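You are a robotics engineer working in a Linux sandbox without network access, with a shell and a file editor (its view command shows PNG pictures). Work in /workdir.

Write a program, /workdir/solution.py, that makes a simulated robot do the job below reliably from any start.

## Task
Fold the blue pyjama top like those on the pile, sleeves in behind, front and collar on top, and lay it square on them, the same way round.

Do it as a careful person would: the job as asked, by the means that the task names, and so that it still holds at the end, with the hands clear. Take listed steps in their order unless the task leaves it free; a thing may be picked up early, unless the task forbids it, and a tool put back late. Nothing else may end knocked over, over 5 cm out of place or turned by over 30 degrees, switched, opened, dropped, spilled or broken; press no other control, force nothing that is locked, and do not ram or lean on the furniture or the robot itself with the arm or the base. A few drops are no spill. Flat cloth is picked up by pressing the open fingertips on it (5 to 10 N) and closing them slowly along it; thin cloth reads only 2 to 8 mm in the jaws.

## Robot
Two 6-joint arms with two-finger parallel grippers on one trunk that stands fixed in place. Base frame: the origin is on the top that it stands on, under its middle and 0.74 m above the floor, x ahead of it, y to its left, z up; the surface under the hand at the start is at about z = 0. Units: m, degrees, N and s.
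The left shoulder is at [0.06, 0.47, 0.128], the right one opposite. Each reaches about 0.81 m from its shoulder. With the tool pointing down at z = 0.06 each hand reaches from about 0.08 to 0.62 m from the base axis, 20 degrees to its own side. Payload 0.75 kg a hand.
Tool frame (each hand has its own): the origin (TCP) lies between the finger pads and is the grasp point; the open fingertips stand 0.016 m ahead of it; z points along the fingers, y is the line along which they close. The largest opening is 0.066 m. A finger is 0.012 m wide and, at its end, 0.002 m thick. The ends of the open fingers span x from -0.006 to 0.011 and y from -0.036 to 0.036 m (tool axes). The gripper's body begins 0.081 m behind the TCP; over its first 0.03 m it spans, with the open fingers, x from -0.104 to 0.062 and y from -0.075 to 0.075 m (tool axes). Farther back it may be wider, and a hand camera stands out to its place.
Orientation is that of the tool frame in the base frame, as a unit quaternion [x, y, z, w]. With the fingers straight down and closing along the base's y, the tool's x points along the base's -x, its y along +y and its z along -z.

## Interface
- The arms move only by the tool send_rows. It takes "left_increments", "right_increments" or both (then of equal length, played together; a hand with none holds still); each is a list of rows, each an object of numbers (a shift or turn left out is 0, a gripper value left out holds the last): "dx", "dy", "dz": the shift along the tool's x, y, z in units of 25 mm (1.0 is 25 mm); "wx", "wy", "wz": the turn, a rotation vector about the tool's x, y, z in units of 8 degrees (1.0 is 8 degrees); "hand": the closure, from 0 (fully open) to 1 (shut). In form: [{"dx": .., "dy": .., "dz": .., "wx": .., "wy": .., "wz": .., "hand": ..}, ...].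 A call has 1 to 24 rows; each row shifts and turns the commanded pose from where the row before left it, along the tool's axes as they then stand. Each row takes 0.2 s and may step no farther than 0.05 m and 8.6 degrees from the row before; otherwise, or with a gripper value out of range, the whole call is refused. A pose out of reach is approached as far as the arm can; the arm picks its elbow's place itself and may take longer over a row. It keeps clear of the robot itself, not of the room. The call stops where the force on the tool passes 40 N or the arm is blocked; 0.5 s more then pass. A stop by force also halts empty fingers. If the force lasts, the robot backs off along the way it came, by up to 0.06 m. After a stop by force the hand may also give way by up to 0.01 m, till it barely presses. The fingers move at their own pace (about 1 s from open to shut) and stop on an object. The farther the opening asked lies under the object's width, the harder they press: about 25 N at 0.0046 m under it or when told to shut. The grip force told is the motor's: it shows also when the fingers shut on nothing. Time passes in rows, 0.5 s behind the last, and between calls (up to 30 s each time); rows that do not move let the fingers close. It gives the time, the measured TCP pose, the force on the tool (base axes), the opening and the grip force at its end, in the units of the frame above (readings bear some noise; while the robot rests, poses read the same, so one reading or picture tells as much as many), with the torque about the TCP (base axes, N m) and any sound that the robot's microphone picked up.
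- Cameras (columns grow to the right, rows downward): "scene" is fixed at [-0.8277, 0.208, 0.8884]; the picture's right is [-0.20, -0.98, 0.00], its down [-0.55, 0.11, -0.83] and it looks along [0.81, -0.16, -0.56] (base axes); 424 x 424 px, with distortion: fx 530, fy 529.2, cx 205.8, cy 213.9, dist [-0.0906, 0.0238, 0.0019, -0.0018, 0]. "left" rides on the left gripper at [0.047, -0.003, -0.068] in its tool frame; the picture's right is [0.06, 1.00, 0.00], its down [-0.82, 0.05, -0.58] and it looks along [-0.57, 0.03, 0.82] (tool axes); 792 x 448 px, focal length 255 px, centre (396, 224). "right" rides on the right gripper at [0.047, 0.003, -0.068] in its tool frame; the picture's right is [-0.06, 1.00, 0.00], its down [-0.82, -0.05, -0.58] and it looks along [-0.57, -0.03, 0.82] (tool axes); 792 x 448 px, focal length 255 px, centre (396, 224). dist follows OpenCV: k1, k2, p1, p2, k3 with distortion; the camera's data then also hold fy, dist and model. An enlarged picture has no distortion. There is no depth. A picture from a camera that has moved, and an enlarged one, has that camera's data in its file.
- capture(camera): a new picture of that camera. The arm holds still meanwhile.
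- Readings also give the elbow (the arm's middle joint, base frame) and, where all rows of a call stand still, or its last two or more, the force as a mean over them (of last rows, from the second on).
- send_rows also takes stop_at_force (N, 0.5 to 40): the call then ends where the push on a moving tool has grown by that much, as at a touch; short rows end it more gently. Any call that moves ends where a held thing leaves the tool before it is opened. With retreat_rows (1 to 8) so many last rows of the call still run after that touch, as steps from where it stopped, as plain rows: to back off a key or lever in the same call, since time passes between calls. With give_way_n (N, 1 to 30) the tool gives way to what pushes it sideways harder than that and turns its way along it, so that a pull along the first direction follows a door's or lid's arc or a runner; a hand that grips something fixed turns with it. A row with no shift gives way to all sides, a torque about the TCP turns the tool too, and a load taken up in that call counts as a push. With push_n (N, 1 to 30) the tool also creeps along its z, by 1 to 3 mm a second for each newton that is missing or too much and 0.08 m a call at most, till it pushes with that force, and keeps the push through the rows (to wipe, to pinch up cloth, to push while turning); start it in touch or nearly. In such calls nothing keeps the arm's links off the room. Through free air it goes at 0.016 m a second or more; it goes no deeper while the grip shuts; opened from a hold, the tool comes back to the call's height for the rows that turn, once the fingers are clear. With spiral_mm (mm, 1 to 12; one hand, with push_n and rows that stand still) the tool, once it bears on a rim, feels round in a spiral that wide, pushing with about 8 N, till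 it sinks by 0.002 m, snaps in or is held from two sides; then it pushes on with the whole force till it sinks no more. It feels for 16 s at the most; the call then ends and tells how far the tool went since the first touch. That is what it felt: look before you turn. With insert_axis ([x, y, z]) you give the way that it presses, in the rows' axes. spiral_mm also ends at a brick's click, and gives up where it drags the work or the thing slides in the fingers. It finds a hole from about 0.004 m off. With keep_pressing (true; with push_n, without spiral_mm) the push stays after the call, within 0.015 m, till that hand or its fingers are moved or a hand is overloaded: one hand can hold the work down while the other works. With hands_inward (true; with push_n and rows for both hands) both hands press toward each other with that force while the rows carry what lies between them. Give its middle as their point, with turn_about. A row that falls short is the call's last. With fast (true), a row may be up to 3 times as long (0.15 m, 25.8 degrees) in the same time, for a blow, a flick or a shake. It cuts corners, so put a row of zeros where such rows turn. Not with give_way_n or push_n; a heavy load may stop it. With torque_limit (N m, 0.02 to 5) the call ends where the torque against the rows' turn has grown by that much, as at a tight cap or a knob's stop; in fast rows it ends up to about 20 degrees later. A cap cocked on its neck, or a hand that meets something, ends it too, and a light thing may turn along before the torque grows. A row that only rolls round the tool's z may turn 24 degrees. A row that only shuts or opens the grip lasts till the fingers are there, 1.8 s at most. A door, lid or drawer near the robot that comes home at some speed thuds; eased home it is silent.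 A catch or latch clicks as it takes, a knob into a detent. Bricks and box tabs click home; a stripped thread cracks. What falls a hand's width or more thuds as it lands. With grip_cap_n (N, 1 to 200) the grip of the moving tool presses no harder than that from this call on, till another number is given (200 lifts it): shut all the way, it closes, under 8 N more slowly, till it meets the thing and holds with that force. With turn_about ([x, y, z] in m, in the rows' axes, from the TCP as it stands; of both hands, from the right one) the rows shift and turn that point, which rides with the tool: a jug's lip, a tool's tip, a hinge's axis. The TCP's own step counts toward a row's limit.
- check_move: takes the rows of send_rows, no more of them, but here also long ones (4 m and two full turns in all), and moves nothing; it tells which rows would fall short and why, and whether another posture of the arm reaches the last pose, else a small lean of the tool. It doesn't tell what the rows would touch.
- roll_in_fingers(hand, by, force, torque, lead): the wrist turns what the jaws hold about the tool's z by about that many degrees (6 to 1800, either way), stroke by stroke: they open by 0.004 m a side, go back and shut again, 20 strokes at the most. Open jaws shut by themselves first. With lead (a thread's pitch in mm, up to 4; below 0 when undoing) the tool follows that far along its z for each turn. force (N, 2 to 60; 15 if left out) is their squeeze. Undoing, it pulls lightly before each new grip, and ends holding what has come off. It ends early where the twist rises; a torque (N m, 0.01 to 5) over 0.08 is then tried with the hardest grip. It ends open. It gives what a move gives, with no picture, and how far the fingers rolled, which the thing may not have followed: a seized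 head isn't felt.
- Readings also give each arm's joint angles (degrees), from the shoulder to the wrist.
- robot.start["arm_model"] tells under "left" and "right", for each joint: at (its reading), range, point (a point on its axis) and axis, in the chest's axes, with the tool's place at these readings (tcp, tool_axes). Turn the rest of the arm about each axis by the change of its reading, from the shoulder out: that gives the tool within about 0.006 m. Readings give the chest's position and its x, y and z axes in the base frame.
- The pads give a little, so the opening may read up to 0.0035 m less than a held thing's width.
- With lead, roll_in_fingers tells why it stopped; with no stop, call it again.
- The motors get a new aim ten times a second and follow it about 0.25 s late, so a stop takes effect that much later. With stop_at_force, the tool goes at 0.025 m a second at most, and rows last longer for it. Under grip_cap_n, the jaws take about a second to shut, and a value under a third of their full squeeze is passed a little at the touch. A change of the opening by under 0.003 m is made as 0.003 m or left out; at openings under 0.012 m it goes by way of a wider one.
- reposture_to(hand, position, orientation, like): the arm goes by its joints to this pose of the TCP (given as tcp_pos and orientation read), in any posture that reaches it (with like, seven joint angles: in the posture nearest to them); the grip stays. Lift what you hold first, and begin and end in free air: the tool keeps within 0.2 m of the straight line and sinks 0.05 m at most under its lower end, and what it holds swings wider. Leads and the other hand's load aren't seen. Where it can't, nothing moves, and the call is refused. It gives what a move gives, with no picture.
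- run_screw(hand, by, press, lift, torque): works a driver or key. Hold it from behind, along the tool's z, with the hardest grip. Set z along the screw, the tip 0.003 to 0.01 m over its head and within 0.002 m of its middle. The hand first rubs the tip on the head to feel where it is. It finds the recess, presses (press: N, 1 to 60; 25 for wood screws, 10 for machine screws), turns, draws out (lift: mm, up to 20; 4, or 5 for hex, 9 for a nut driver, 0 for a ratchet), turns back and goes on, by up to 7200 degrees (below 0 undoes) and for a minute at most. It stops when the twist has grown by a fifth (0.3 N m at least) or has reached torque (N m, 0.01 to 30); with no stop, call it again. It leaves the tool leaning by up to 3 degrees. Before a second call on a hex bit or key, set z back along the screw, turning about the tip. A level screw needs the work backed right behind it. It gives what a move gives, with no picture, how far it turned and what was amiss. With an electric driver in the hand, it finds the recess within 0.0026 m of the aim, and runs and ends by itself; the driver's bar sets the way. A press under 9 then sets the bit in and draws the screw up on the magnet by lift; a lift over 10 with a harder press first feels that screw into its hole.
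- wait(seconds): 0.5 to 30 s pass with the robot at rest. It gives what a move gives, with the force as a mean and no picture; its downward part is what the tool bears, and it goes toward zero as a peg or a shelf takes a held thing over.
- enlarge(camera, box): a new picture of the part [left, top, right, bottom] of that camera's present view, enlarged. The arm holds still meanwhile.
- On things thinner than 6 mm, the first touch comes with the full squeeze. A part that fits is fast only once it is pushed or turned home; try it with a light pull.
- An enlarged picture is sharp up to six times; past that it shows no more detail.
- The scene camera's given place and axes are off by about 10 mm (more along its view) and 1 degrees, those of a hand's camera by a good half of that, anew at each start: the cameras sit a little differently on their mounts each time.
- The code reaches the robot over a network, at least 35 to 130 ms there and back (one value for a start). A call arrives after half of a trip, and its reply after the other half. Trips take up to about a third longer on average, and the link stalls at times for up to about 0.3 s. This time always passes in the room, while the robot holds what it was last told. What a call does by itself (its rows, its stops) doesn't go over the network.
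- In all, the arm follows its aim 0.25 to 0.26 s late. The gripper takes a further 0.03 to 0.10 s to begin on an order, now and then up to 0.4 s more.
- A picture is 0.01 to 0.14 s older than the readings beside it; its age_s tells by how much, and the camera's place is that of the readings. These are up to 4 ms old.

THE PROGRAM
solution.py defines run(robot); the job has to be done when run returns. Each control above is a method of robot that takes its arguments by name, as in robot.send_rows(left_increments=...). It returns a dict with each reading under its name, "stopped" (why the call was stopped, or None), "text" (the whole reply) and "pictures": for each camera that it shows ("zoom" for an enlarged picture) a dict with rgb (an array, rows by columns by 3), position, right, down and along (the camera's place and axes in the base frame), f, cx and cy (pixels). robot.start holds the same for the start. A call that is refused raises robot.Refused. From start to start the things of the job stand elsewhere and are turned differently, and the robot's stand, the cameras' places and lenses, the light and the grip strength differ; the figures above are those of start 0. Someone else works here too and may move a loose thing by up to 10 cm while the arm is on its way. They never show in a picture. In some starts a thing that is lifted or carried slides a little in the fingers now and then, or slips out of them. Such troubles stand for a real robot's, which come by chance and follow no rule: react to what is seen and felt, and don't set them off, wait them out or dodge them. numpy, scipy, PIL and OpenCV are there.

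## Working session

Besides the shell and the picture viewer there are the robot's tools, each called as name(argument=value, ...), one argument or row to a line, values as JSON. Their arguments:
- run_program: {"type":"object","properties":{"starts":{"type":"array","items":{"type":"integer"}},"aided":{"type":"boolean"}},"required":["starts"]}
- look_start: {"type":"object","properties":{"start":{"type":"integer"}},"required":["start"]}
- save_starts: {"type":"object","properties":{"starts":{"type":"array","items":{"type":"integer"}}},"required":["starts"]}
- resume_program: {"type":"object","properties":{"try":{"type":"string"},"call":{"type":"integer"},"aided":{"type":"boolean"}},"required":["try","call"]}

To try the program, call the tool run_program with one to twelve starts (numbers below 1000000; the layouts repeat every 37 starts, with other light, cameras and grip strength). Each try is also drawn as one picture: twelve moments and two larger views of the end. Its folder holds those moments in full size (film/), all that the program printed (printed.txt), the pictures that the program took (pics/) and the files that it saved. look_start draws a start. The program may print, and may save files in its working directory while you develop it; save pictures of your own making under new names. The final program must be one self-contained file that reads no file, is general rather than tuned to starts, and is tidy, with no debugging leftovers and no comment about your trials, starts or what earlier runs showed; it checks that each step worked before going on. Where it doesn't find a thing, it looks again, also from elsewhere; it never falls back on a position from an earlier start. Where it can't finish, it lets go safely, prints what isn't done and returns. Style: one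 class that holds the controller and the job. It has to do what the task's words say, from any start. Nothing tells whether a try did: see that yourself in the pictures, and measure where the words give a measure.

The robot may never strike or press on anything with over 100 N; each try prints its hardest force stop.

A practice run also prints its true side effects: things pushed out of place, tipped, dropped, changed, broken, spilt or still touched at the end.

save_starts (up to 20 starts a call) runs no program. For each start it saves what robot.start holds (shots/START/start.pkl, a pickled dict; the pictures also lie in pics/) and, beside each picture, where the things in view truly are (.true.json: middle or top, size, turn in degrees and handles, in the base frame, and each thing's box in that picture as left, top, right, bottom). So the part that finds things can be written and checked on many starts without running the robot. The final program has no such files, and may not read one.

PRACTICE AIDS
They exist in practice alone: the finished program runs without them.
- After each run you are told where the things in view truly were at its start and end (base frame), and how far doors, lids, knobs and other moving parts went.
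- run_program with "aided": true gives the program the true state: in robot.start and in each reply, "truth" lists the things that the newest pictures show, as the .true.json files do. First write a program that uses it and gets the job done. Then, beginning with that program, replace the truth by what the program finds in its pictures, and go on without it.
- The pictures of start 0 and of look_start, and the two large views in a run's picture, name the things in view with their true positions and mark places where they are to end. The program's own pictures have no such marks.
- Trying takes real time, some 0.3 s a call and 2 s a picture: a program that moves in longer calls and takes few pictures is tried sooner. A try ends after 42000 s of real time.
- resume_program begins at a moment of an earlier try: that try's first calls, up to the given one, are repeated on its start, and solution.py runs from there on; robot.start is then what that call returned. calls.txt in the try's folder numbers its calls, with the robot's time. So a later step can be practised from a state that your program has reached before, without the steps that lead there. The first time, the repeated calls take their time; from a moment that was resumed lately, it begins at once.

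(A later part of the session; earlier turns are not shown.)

```bash
cd /workdir; cat build.sh final.sh; wc -l src/*.py | tail -50; cat src/a_head.py
```

```text
#!/bin/bash
# build.sh EXPERIMENT : development build
cd /workdir; cat src/a_head.py src/b_ctrl.py src/c[0-9]_*.py src/dev.py src/$1.py > solution.py; cp solution.py tools/sol.py; python3 -m py_compile solution.py && date
#!/bin/bash
# final.sh : the build without development aids
cd /workdir; cat src/a_head.py src/b_ctrl.py src/c[0-9]_*.py src/z_run.py > solution.py; python3 -m py_compile solution.py && date
   448 src/a_head.py
   517 src/b_ctrl.py
   131 src/c1_push.py
   140 src/c2_spread.py
   141 src/c3_fold.py
   206 src/dev.py
    27 src/e10.py
     8 src/e11.py
    26 src/e12.py
    27 src/e13.py
    12 src/e14.py
    26 src/e15.py
    15 src/e16.py
    12 src/e17.py
    17 src/e18.py
    20 src/e19.py
    11 src/e20.py
    12 src/e21.py
    15 src/e22.py
    18 src/e23.py
    14 src/e24.py
    22 src/e25.py
     8 src/e26.py
    30 src/e27.py
    34 src/e28.py
     8 src/e29.py
     5 src/e30.py
    22 src/e4.py
    27 src/e5.py
    90 src/e6.py
   112 src/e7.py
    69 src/e8.py
    31 src/e9.py
     4 src/z_run.py
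  2305 total
"""Fold the blue pyjama top and lay it on the pile."""
import itertools

import cv2
import numpy as np
from scipy import ndimage
from scipy.optimize import least_squares
from scipy.spatial.transform import Rotation
from scipy.stats import theilslopes

SIDES = ("left", "right")
SIGN = {"left": 1, "right": -1}
OTHER = {"left": "right", "right": "left"}
UP = np.array([0.0, 0.0, 1.0])

# The arm: shoulder, links, joint limits, and the fingers in the tool frame.
SHOULDER = {hand: np.array([0.06, 0.47 * SIGN[hand], 0.128]) for hand in SIDES}
UPPER_ARM, FOREARM, HAND = np.array([0.06, 0.0, 0.3]), 0.3, 0.2
JOINT_MIN = np.array([-165.0, -96.0, 28.0, -115.0, 12.0, -162.0])
JOINT_MAX = np.array([165.0, 64.0, 168.0, 115.0, 117.0, 162.0])
FLANGE_TO_TOOL = np.array([[0.0, 0.0, 1.0], [0.0, 1.0, 0.0], [-1.0, 0.0, 0.0]])
FINGER_TIPS = np.array([[0.0063, -0.0347, 0.02], [0.0063, 0.0347, 0.02]])
TIP = 0.016

# By how many degrees friction makes each joint trail its command.
FRICTION = np.array([0.2, 0.7, 0.58, 0.1, 0.3, 0.1])

# The hand as balls (x, y, z in the tool frame, radius), and what stands round it (radius, height).
HAND_BALLS = np.array(
    [[x, side * y, z, radius] for side in (1, -1) for x, y, z, radius in (
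        (0.004, 0.039, -0.002, 0.008), (-0.003, 0.049, -0.046, 0.011), (-0.007, 0.07, -0.088, 0.012),
        (-0.098, 0.015, -0.113, 0.014), (0.0, 0.04, -0.105, 0.018))]
    + [[0.053, 0, -0.086, 0.009], [0, 0, -0.03, 0.01], [-0.055, 0, -0.12, 0.015], [0, 0, -0.159, 0.041],
       [0, 0, -0.203, 0.028]])
BALL_RADII = np.r_[HAND_BALLS[:, 3], np.full(6, 0.04)]
ARM_BASE, POST_FOOT = (0.117, 0.096), (0.055, 0.072)
WORK_DEPTH, WORK_WIDTH = 0.56, 0.63

# The pile: half its side and its height. Pushed this far off its middle, it slides along these curves (1/m).
HALF, HALF_SEEN, PILE_TOP = 0.1, 0.092, 0.05
PUSH_OFFSETS, PUSH_CURVES = np.array([-0.054, -0.04, 0.0, 0.04, 0.054]), np.array([-6.5, -3.5, 0.0, 3.5, 6.5])
PUSHES = np.meshgrid(np.arange(4), PUSH_CURVES, np.arange(0, 0.25, 0.015), indexing="ij")

# The fingertips push at this level, after this run-up, to which they come down from this far behind and this high.
PUSH_LEVEL, PUSH_RUN_UP, PUSH_ABOVE = 0.01, 0.03, (0.025, 0.11)

# By how much cloth and arm give in a push: along it, and in degrees for each unit of its curve.
PUSH_GIVE = (0.005, 0.5)
PUSH_STYLES = [(hand, style) for style in ((30, 0), (30, 180), (18, 0), (18, 180)) for hand in SIDES]

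# The print on a folded top: x across it, y toward the collar, z above the table.
STARS = np.array([[-0.0094, -0.0209, 0.0492], [0.0398, -0.0552, 0.0513], [-0.0565, -0.0582, 0.0493],
                  [-0.0616, -0.0008, 0.0421], [0.0437, 0.0009, 0.0421]])

# Held out by its cuffs, the blue top is stretched when the hands feel this pull; each then gives way by this much.
TAUT_PULL, EASE = 11.0, 0.028

# Half its span from cuff to cuff. Taken from a heap, less is left between the hands, and this much on the longer side.
FULL_SPAN, HEAP_SPAN, HEAP_SLEEVE = 0.42, 0.347, 0.4

# How far off the robot's middle it is laid out, and how far its collar lies beyond the big star.
BESIDE, COLLAR = 0.17, 0.105

# Along the cloth from its hem to the big star it measures at least this much, unless it is rucked.
SMOOTH_LENGTH = 0.28

# Where it is pinched (beyond the big star, off its middle line): beside the collar, and on the fold along its side.
NECK_PINCH, SIDE_PINCH, FOLD_MARGIN = (0.077, 0.088), (0.075, 0.1), 0.018

# What the jaws read with any cloth in them, and with all layers of the doubled top.
HELD, ALL_LAYERS = 0.0012, 0.0028
NECK_OPENINGS, NECK_FORCE, LINE_OPENINGS = (0.029, 0.031, 0.033), 4.0, (0.045, 0.052, 0.06)

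# The way on which the top is laid out from its cuffs: distance from its hem, and height.
SPREAD_WAY = [(-0.02, 0.36), (0.0, 0.31), (0.11, 0.18), (0.235, 0.09)]

# The way on which it is lifted by its side: the shares of its way and of its turn to the pile, its offset and its height.
RISE = [(0, 0, 0.1, 0.08), (0.05, 0, 0.1, 0.2), (0.25, 0.25, 0.08, 0.28), (0.45, 0.5, 0.05, 0.36), (0.62, 0.8, 0.02, 0.44)]

# The way on which it is laid on the pile in pleats: across the pile, toward its collar, above its top, and how much
# higher and farther across than the collar's end the folded end is held.
HANG = [(-0.008, 0.1, 0.49, 0.0, 0.0), (0.007, 0.06, 0.535, 0.0, 0.0)]
PLEATS = [[(0.017, 0.06, 0.5, 0.0, 0.0), (0.072, 0.06, 0.41, 0.0, 0.0)],
          [(0.01, 0.045, 0.32, 0.005, -0.005), (-0.05, 0.032, 0.27, 0.01, -0.01), (-0.142, 0.014, 0.207, 0.01, -0.02)],
          [(-0.108, 0.012, 0.195, 0.01, -0.016), (-0.03, 0.008, 0.168, 0.007, -0.006)],
          [(0.037, 0.006, 0.11, 0.003, 0.002), (0.068, 0.005, 0.06, 0.0, 0.004), (0.075, 0.005, 0.042, 0.0, 0.004)]]
SIDE_LEAN, SWEEP = 35, 0.015

# While it hangs, it is held this much farther toward the collar, and its folded end this much higher, by the pile's side.
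SWAY, TILT = {1: 0.024, -1: 0.024}, {1: 0.008, -1: 0.02}

# The hands draw apart by this share of their height, so that the cloth stays taut between them.
TAUT = 0.02

# Hands that reach out lean away from the robot, so what hangs from them comes down farther out by this much.
DRIFT = np.array([0.003, 0.0])

# How far cloth may peek out on each side of the folded top before it is tucked in; how deep, and at what lean.
PEEKS, TUCK_DEPTH, TUCK_LEAN = np.array([0.016, 0.018, 0.018, 0.013]), 0.015, 50

# Successive strokes on one side: how far beside the peak each is made, and at what height.
STROKES = [(0.0, 0.058), (-0.012, 0.062), (0.012, 0.059)]

# The map of the table: its columns run along x and its rows along y.
CELL, MAP_CORNER, MAP_SHAPE = 0.002, np.array([-0.2, -0.7]), (700, 450)
MAP = np.stack(np.meshgrid(np.arange(MAP_SHAPE[1]), np.arange(MAP_SHAPE[0])), -1) * CELL + MAP_CORNER

# Spread of the joints' zero errors (degrees) and of the camera's seat (mm, degrees).
ERROR_SPREAD = np.array([1.5, 1.0, 1.2, 2.5, 2.5, 2.5, 4.0, 4.0, 4.0, 0.6, 0.6, 0.6])


def closure_for(opening):
    return 1 - opening / 0.066


def unit(v):
    v = np.asarray(v, float)
    return v / np.linalg.norm(v)


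def angle_of(x, y):
    return np.degrees(np.arctan2(y, x))


def heading(v):
    return angle_of(v[..., 0], v[..., 1])


def direction(angle):
    return np.stack([np.cos(np.radians(angle)), np.sin(np.radians(angle))], -1)


def wrap(angle):
    return (angle + 180.0) % 360.0 - 180.0


def at(xy, z):
    """Points of the plane, given a third value."""
    return np.stack(np.broadcast_arrays(xy[..., 0], xy[..., 1], z), -1)


def rot(axis, angle):
    """Rotation by so many degrees about axis 0, 1 or 2."""
    c, s = np.cos(np.radians(angle)), np.sin(np.radians(angle))
    i, j = (axis + 1) % 3, (axis + 2) % 3
    m = np.zeros(np.shape(angle) + (3, 3))
    m[..., axis, axis], m[..., i, i], m[..., i, j], m[..., j, i], m[..., j, j] = 1.0, c, -s, s, c
    return m


def tool(yaw, lean=0.0, roll=0.0):
    """Fingers down, leaning toward the heading yaw and closing across it, then rolled."""
    return rot(2, yaw) @ rot(1, 180.0 - lean) @ rot(2, -roll)


def touching(xy, axes, z=0.0):
    """The pose at which the fingertips stand on the level z at xy."""
    drop = -TIP * axes[..., 2, 2] + np.maximum(0.006 * axes[..., 2, 0], -0.011 * axes[..., 2, 0])
    return at(xy - TIP * axes[..., :2, 2], z + drop), axes


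def forward(hand, q):
    """TCP position and tool axes for six joint angles."""
    s = -SIGN[hand]
    upper = rot(2, s * q[..., 0]) @ rot(1, q[..., 1])
    fore = upper @ rot(1, q[..., 2] - 90.0)
    flange = fore @ rot(0, s * q[..., 3]) @ rot(1, q[..., 4]) @ rot(0, s * q[..., 5])
    return SHOULDER[hand] + upper @ UPPER_ARM + FOREARM * fore[..., 0] + HAND * flange[..., 0], flange @ FLANGE_TO_TOOL


def inverse(hand, p, axes):
    """Elbow-up joint angles for TCP poses; not a number beyond the arm's length."""
    s, upper = -SIGN[hand], np.linalg.norm(UPPER_ARM)
    wrist = p - HAND * axes[..., 2] - SHOULDER[hand]
    out, span = np.hypot(wrist[..., 0], wrist[..., 1]), np.linalg.norm(wrist, axis=-1)
    span = np.where((span > 0.06) & (span < upper + FOREARM), span, np.nan)
    rise = np.arctan2(wrist[..., 2], out) + np.arccos((upper ** 2 + span ** 2 - FOREARM ** 2) / (2 * upper * span))
    shoulder = 90.0 - np.degrees(rise + np.arctan2(UPPER_ARM[0], UPPER_ARM[2]))
    dip = -angle_of(out - upper * np.cos(rise), wrist[..., 2] - upper * np.sin(rise))
    m = np.swapaxes(rot(2, heading(wrist)) @ rot(1, dip), -1, -2) @ axes @ FLANGE_TO_TOOL.T
    return np.stack([s * heading(wrist), shoulder, dip - shoulder + 90.0, s * angle_of(-m[..., 2, 0], m[..., 1, 0]),
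                     np.degrees(np.arccos(np.clip(m[..., 0, 0], -1, 1))), s * angle_of(m[..., 0, 2], m[..., 0, 1])], -1)


def arm_balls(hand, p, axes):
    """Centres of the balls that cover hand and forearm, and the upper arm's direction."""
    q = inverse(hand, p, axes)
    upper = rot(2, -SIGN[hand] * q[..., 0]) @ rot(1, q[..., 1])
    wrist, elbow = (p - HAND * axes[..., 2])[..., None, :], (SHOULDER[hand] + upper @ UPPER_ARM)[..., None, :]
    centres = [p[..., None, :] + HAND_BALLS[:, :3] @ np.swapaxes(axes, -1, -2),
               wrist + np.linspace(0, 1, 7)[1:, None] * (elbow - wrist)]
    return np.concatenate(centres, -2), upper[..., 2]


def clearance(hand, p, axes):
    """Room between the arm and its own base, its upper arm and the post."""
    centres, upper = arm_balls(hand, p, axes)

    def from_drum(xy, radius, height):
        return np.maximum(np.linalg.norm(centres[..., :2] - xy, axis=-1) - radius, centres[..., 2] - height)

    offset = centres - SHOULDER[hand]
    along = np.clip((offset * upper[..., None, :]).sum(-1), 0.0, 0.3)[..., None] * upper[..., None, :]
    own = np.minimum(from_drum(SHOULDER[hand][:2], *ARM_BASE), np.linalg.norm(offset - along, axis=-1) - 0.057)
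    own[..., len(HAND_BALLS):] = np.inf
    pole = np.hypot(centres[..., 0] - 0.033 + 0.34 * centres[..., 2], centres[..., 1]) - 0.023
    return (np.minimum(np.minimum(own, pole), from_drum(0.0, *POST_FOOT)) - BALL_RADII).min(-1)


def separation(left, right):
    """Room between the two arms in these poses."""
    a, b = arm_balls("left", *left)[0], arm_balls("right", *right)[0]
    gaps = np.linalg.norm(a[..., :, None, :] - b[..., None, :, :], axis=-1) - BALL_RADII[:, None] - BALL_RADII
    return gaps.min((-1, -2))


def reaches(hand, p, axes, room=0.012):
    """Whether the arm takes these poses with its joints off their limits and with room to spare."""
    q = inverse(hand, p, axes)
    front = (arm_balls(hand, p, axes)[0][..., 0] + BALL_RADII).max(-1)
    return ((q > JOINT_MIN) & (q < JOINT_MAX)).all(-1) & (clearance(hand, p, axes) > room) & (front < WORK_DEPTH)


def pushed(pile, side, curve, length):
    """A pile's pose (x, y, yaw) after a push along an arc, and the pose of the fingertips behind it."""
    turn = np.degrees(curve * length)
    start = pile[..., 2] + 90.0 * side
    centre = pile[..., :2] + (length * np.sinc(turn / 360))[..., None] * direction(start + turn / 2)
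    aside = np.interp(curve, PUSH_CURVES, PUSH_OFFSETS)[..., None]
    tips = centre - HALF * direction(start + turn) + aside * direction(start + turn - 90)
    return at(centre, pile[..., 2] + turn), at(tips, start + turn)


def drawn_back(tips, distance):
    return at(tips[..., :2] - distance * direction(tips[..., 2]), tips[..., 2])


def pushing_pose(tips, style, z=PUSH_LEVEL):
    return touching(tips[..., :2], tool(tips[..., 2], *style), z)


def pose_miss(pile, goal):
    """How far piles are from a pose, with 5 degrees counted as a centimetre."""
    return np.hypot(np.linalg.norm(pile[..., :2] - goal[:2], axis=-1), wrap(pile[..., 2] - goal[2]) / 500)


def project(view, points):
    """Pixels and depths of points of the base frame."""
    v = (np.asarray(points) - view["origin"]) @ view["axes"]
    return view["centre"] + view["f"] * v[..., :2] / np.maximum(v[..., 2:], 1e-3), v[..., 2]


def on_plane(view, pixels, z=0.0):
    """Where the rays of pixels meet the level z."""
    xy = (np.asarray(pixels, float) - view["centre"]) / view["f"]
    rays = np.concatenate([xy, np.ones_like(xy[..., :1])], -1) @ view["axes"].T
    return view["origin"] + rays * (z - view["origin"][2]) / np.minimum(rays[..., 2:], -1e-3)


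def fit_rigid(model, seen):
    """Turn (degrees) and shift that lay model points on seen points, in the plane."""
    a, b = model - model.mean(0), seen - seen.mean(0)
    angle = angle_of((a * b).sum(), (a[:, 0] * b[:, 1] - a[:, 1] * b[:, 0]).sum())
    return angle, seen.mean(0) - rot(2, angle)[:2, :2] @ model.mean(0)


def largest_blob(mask):
    labels, count = ndimage.label(mask, np.ones((3, 3)))
    return labels == 1 + np.argmax(np.bincount(labels.ravel())[1:]) if count else mask


def disc(radius):
    return cv2.getStructuringElement(cv2.MORPH_ELLIPSE, (2 * radius + 1, 2 * radius + 1))


def opened(mask, radius):
    return cv2.morphologyEx(mask.astype(np.uint8), cv2.MORPH_OPEN, disc(radius)) > 0


def closed(mask, radius):
    return cv2.morphologyEx(mask.astype(np.uint8), cv2.MORPH_CLOSE, disc(radius)) > 0


def grown(mask, radius):
    return cv2.dilate(mask.astype(np.uint8), disc(radius)) > 0


def colours(view):
    """The picture's channels, smoothed and scaled so that the table is white."""
    rgb = cv2.GaussianBlur(view["rgb"].astype(np.float32), (0, 0), 0.9) / view["white"]
    return rgb[..., 0], rgb[..., 1], rgb[..., 2]


def solid(mask):
    """A mask of cloth on the map with its specks dropped and its print filled in."""
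    return ndimage.binary_fill_holes(closed(opened(mask, 1), 9))


def pink_mask(channels):
    """The pink cloth, told by its want of green, which is the same in warm and in cold light."""
    r, g, b = (np.log(channel + 0.02) for channel in channels)
    want = (r + b) / 2 - g
    return opened((want > 0.085) & (want < 0.38) & (r > b - 0.03) & (channels[0] > 0.12), 1)


def blue_mask(rgb):
    """The blue cloth in a picture whose colours are scaled so that the table is white."""
    r, g, b = np.moveaxis(cv2.GaussianBlur(rgb, (0, 0), 0.7), -1, 0)
    return (b - r > 0.055 + 0.14 * b) & (g - r > 0.33 * (b - r)) & (b > g)


def green_mask(rgb):
    r, g, b = np.moveaxis(cv2.GaussianBlur(rgb, (0, 0), 0.7), -1, 0)
    return opened((g > 1.15 * r + 0.01) & (g > 1.08 * b + 0.01), 1)


def print_blobs(view, cloth):
    """Middles and areas of the light patches that the cloth's mask encloses."""
    red = colours(view)[0] + colours(view)[1]
    labels, count = ndimage.label(ndimage.binary_fill_holes(cloth) & ~cloth)
    blobs = []
    for index in range(1, count + 1):
        hole = labels == index
        if hole.sum() < 6:
            continue
        near = grown(hole, 2)
        ground, light = np.median(red[grown(hole, 4) & ~near]), np.percentile(red[hole], 90)
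        if light > 1.15 * ground and np.percentile(red[near], 3) > 0.6 * ground:
            weight = np.clip(((red - ground) / (light - ground) - 0.2) / 0.6, 0, 1) * near
            blobs.append((*ndimage.center_of_mass(weight)[::-1], weight.sum()))
    return np.array(sorted(blobs, key=lambda blob: -blob[2])[:8]).reshape(-1, 3)


def match_stars(view, cloth, z):
    """Which stars of the print show at which pixels, or None."""
    blobs = print_blobs(view, cloth)
    if len(blobs) < 4:
        return None
    seen, model, best = on_plane(view, blobs[:, :2], z)[:, :2], STARS[:, :2], None
    for big, other, star in itertools.product(range(2), range(len(seen)), range(1, 5)):
        if other == big:
            continue
        got = complex(*(seen[other] - seen[big])) / complex(*(model[star] - model[0]))
        if not 0.7 < abs(got) < 1.4:
            continue
        laid = (model - model[0]) @ np.array([[got.real, got.imag], [-got.imag, got.real]]) + seen[big]
        gaps = np.linalg.norm(laid[:, None] - seen[None], axis=2)
        cost = np.minimum(gaps.min(1), 0.018).sum() + 0.02 * big
        stars = np.flatnonzero(gaps.min(1) < 0.018)
        if len(stars) >= 4 and (best is None or cost < best[0]):
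            best = (cost, stars, blobs[gaps.argmin(1)[stars], :2])
    return best and best[1:]


def finger_tips(brightest):
    """Pixels of the open fingers' upper corners, from each pixel's greatest brightness so far."""
    labels, _ = ndimage.label(opened(brightest[:300] < 0.55, 1))
    tips = []
    for side, column in ((1, 190), (-1, 600)):
        rows, cols = np.nonzero(labels == np.bincount(labels[200:260, column], minlength=2)[1:].argmax() + 1)
        if not len(rows):
            return None
        corner = np.argmax(side * cols - 1.5 * rows)
        tips.append([cols[corner], rows[corner]])
    tips = np.array(tips, float)
    return tips if (np.abs(tips - [[303, 175], [489, 175]]) < 45).all() else None


def to_cell(xy):
    """Column and row in the map of the table."""
    return (np.asarray(xy)[..., :2] - MAP_CORNER) / CELL


def on_map(image, xy):
    """The values of a map at spots of the table."""
    column, row = np.moveaxis(np.rint(to_cell(xy)).astype(int), -1, 0)
    return image[row.clip(0, MAP_SHAPE[0] - 1), column.clip(0, MAP_SHAPE[1] - 1)]


def far_edge(mosaic):
    """The x at which the table ends, or as far as the hands may go."""
    logs = np.log(cv2.GaussianBlur(mosaic, (0, 0), 1.0) + 0.02)
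    logs[ndimage.minimum_filter(mosaic.min(2), 5) < 0.25] = np.nan
    features = np.dstack([logs[..., 0] - logs[..., 2], 0.4 * logs[..., 1]])[np.abs(MAP[:, 0, 1]) < 0.4]
    step = np.linalg.norm(features[:, 6:] - features[:, :-6], axis=2)
    share = ndimage.maximum_filter1d(step > 0.045, 9, axis=1).sum(0) / np.isfinite(step).sum(0).clip(150)
    edges = MAP[0, 3:-3, 0][(share > 0.7) & (MAP[0, 3:-3, 0] > 0.3)]
    return min(edges[0] + 0.008, WORK_DEPTH) if len(edges) else WORK_DEPTH


def fit_square(inside, shown, expected):
    """The pose (x, y, yaw) of a square of the pile's size that best covers a mask of the map."""
    evidence = np.where(shown, np.where(inside, 1, -1), 0).astype(np.float32)
    near = np.linalg.norm(MAP - expected[:2], axis=2) < 0.16
    offsets = np.stack(np.meshgrid(*[np.arange(-80, 81)] * 2), -1) * CELL
    offers = []
    for yaw in expected[2] + np.arange(-44, 45, 2):
        beyond = np.abs(offsets @ rot(2, yaw)[:2, :2]).max(-1) - HALF_SEEN
        score = near * cv2.filter2D(evidence, -1, np.clip(0.5 - beyond / 0.03, 0, 1).astype(np.float32))
        offers.append((score.max() * (CELL / HALF_SEEN / 2) ** 2, *MAP[np.unravel_index(score.argmax(), MAP_SHAPE)], yaw))
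    return np.array(max(offers)[1:]) if max(offers)[0] > 0.45 else None


def farthest_spots(mask):
    """Two spots just inside the ends of a mask's longest chord, the left one first."""
    cells = MAP[mask]
    rim = cv2.convexHull(cells.astype(np.float32))[:, 0]
    spans = np.linalg.norm(rim[:, None] - rim, axis=2)
    ends = rim[list(np.unravel_index(spans.argmax(), spans.shape))]
    return [cells[np.linalg.norm(cells - end, axis=1) < 0.026].mean(0) for end in ends[np.argsort(-ends[:, 1])]]


def extent(cells, axis, where):
    """From where to where along an axis cells lie, on the line at which the other coordinate has a value."""
    on_line = cells[np.abs(cells[:, 1 - axis] - where) < 0.003, axis]
    return (on_line.min(), on_line.max()) if len(on_line) else (0.0, 0.0)


def big_star(cloth, mosaic):
    """Where the big star shows on the blue top, or None."""
    star = largest_blob(opened(cloth & ~blue_mask(mosaic) & (mosaic[..., 0] > 0.45), 1))
    return MAP[star].mean(0) if star.sum() * CELL ** 2 > 0.0004 else None


def measure_top(cloth, mosaic, toward):
    """The measures of the top if it lies flat and doubled over, its print up and its collar about toward; else None.

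    Its origin is the middle of the fold; from there its axes run to the hem and across.
    """
    star, across = big_star(cloth, mosaic), np.linspace(-0.11, 0.11, 23)
    if star is None:
        return None
    axes = rot(2, heading(toward))[:2, :2]
    edges = np.array([extent((MAP[cloth] - star) @ axes, 0, v) for v in across])
    slopes, offsets = np.transpose([theilslopes(edge, across)[:2] for edge in edges.T])
    waves = np.percentile(np.abs(edges - offsets - across[:, None] * slopes), 80, axis=0)
    axes = axes @ rot(2, -np.degrees(np.arctan(slopes[0])))[:2, :2]
    top = dict(origin=star + offsets[0] * axes[:, 0], axes=axes, length=offsets[1] - offsets[0], star=-offsets[0])
    flat = waves.max() < 0.012 and abs(slopes[1] - slopes[0]) < 0.2
    return top if flat and 0.17 < top["length"] < 0.29 and 0.02 < top["star"] < 0.115 else None


def side_profile(cells, side):
    """One side of the top on the pile: where along it it reaches out farthest, how far, and where its edge lies."""
    cells = cells @ rot(2, 90 * side)[:2, :2]
    places = np.linspace(-0.1, 0.1, 51)
    reach = np.array([extent(cells, 0, place)[1] for place in places])
    return np.median(places[reach > reach.max() - 0.003]), reach.max(), np.percentile(reach[np.abs(places) < 0.075], 30)
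```

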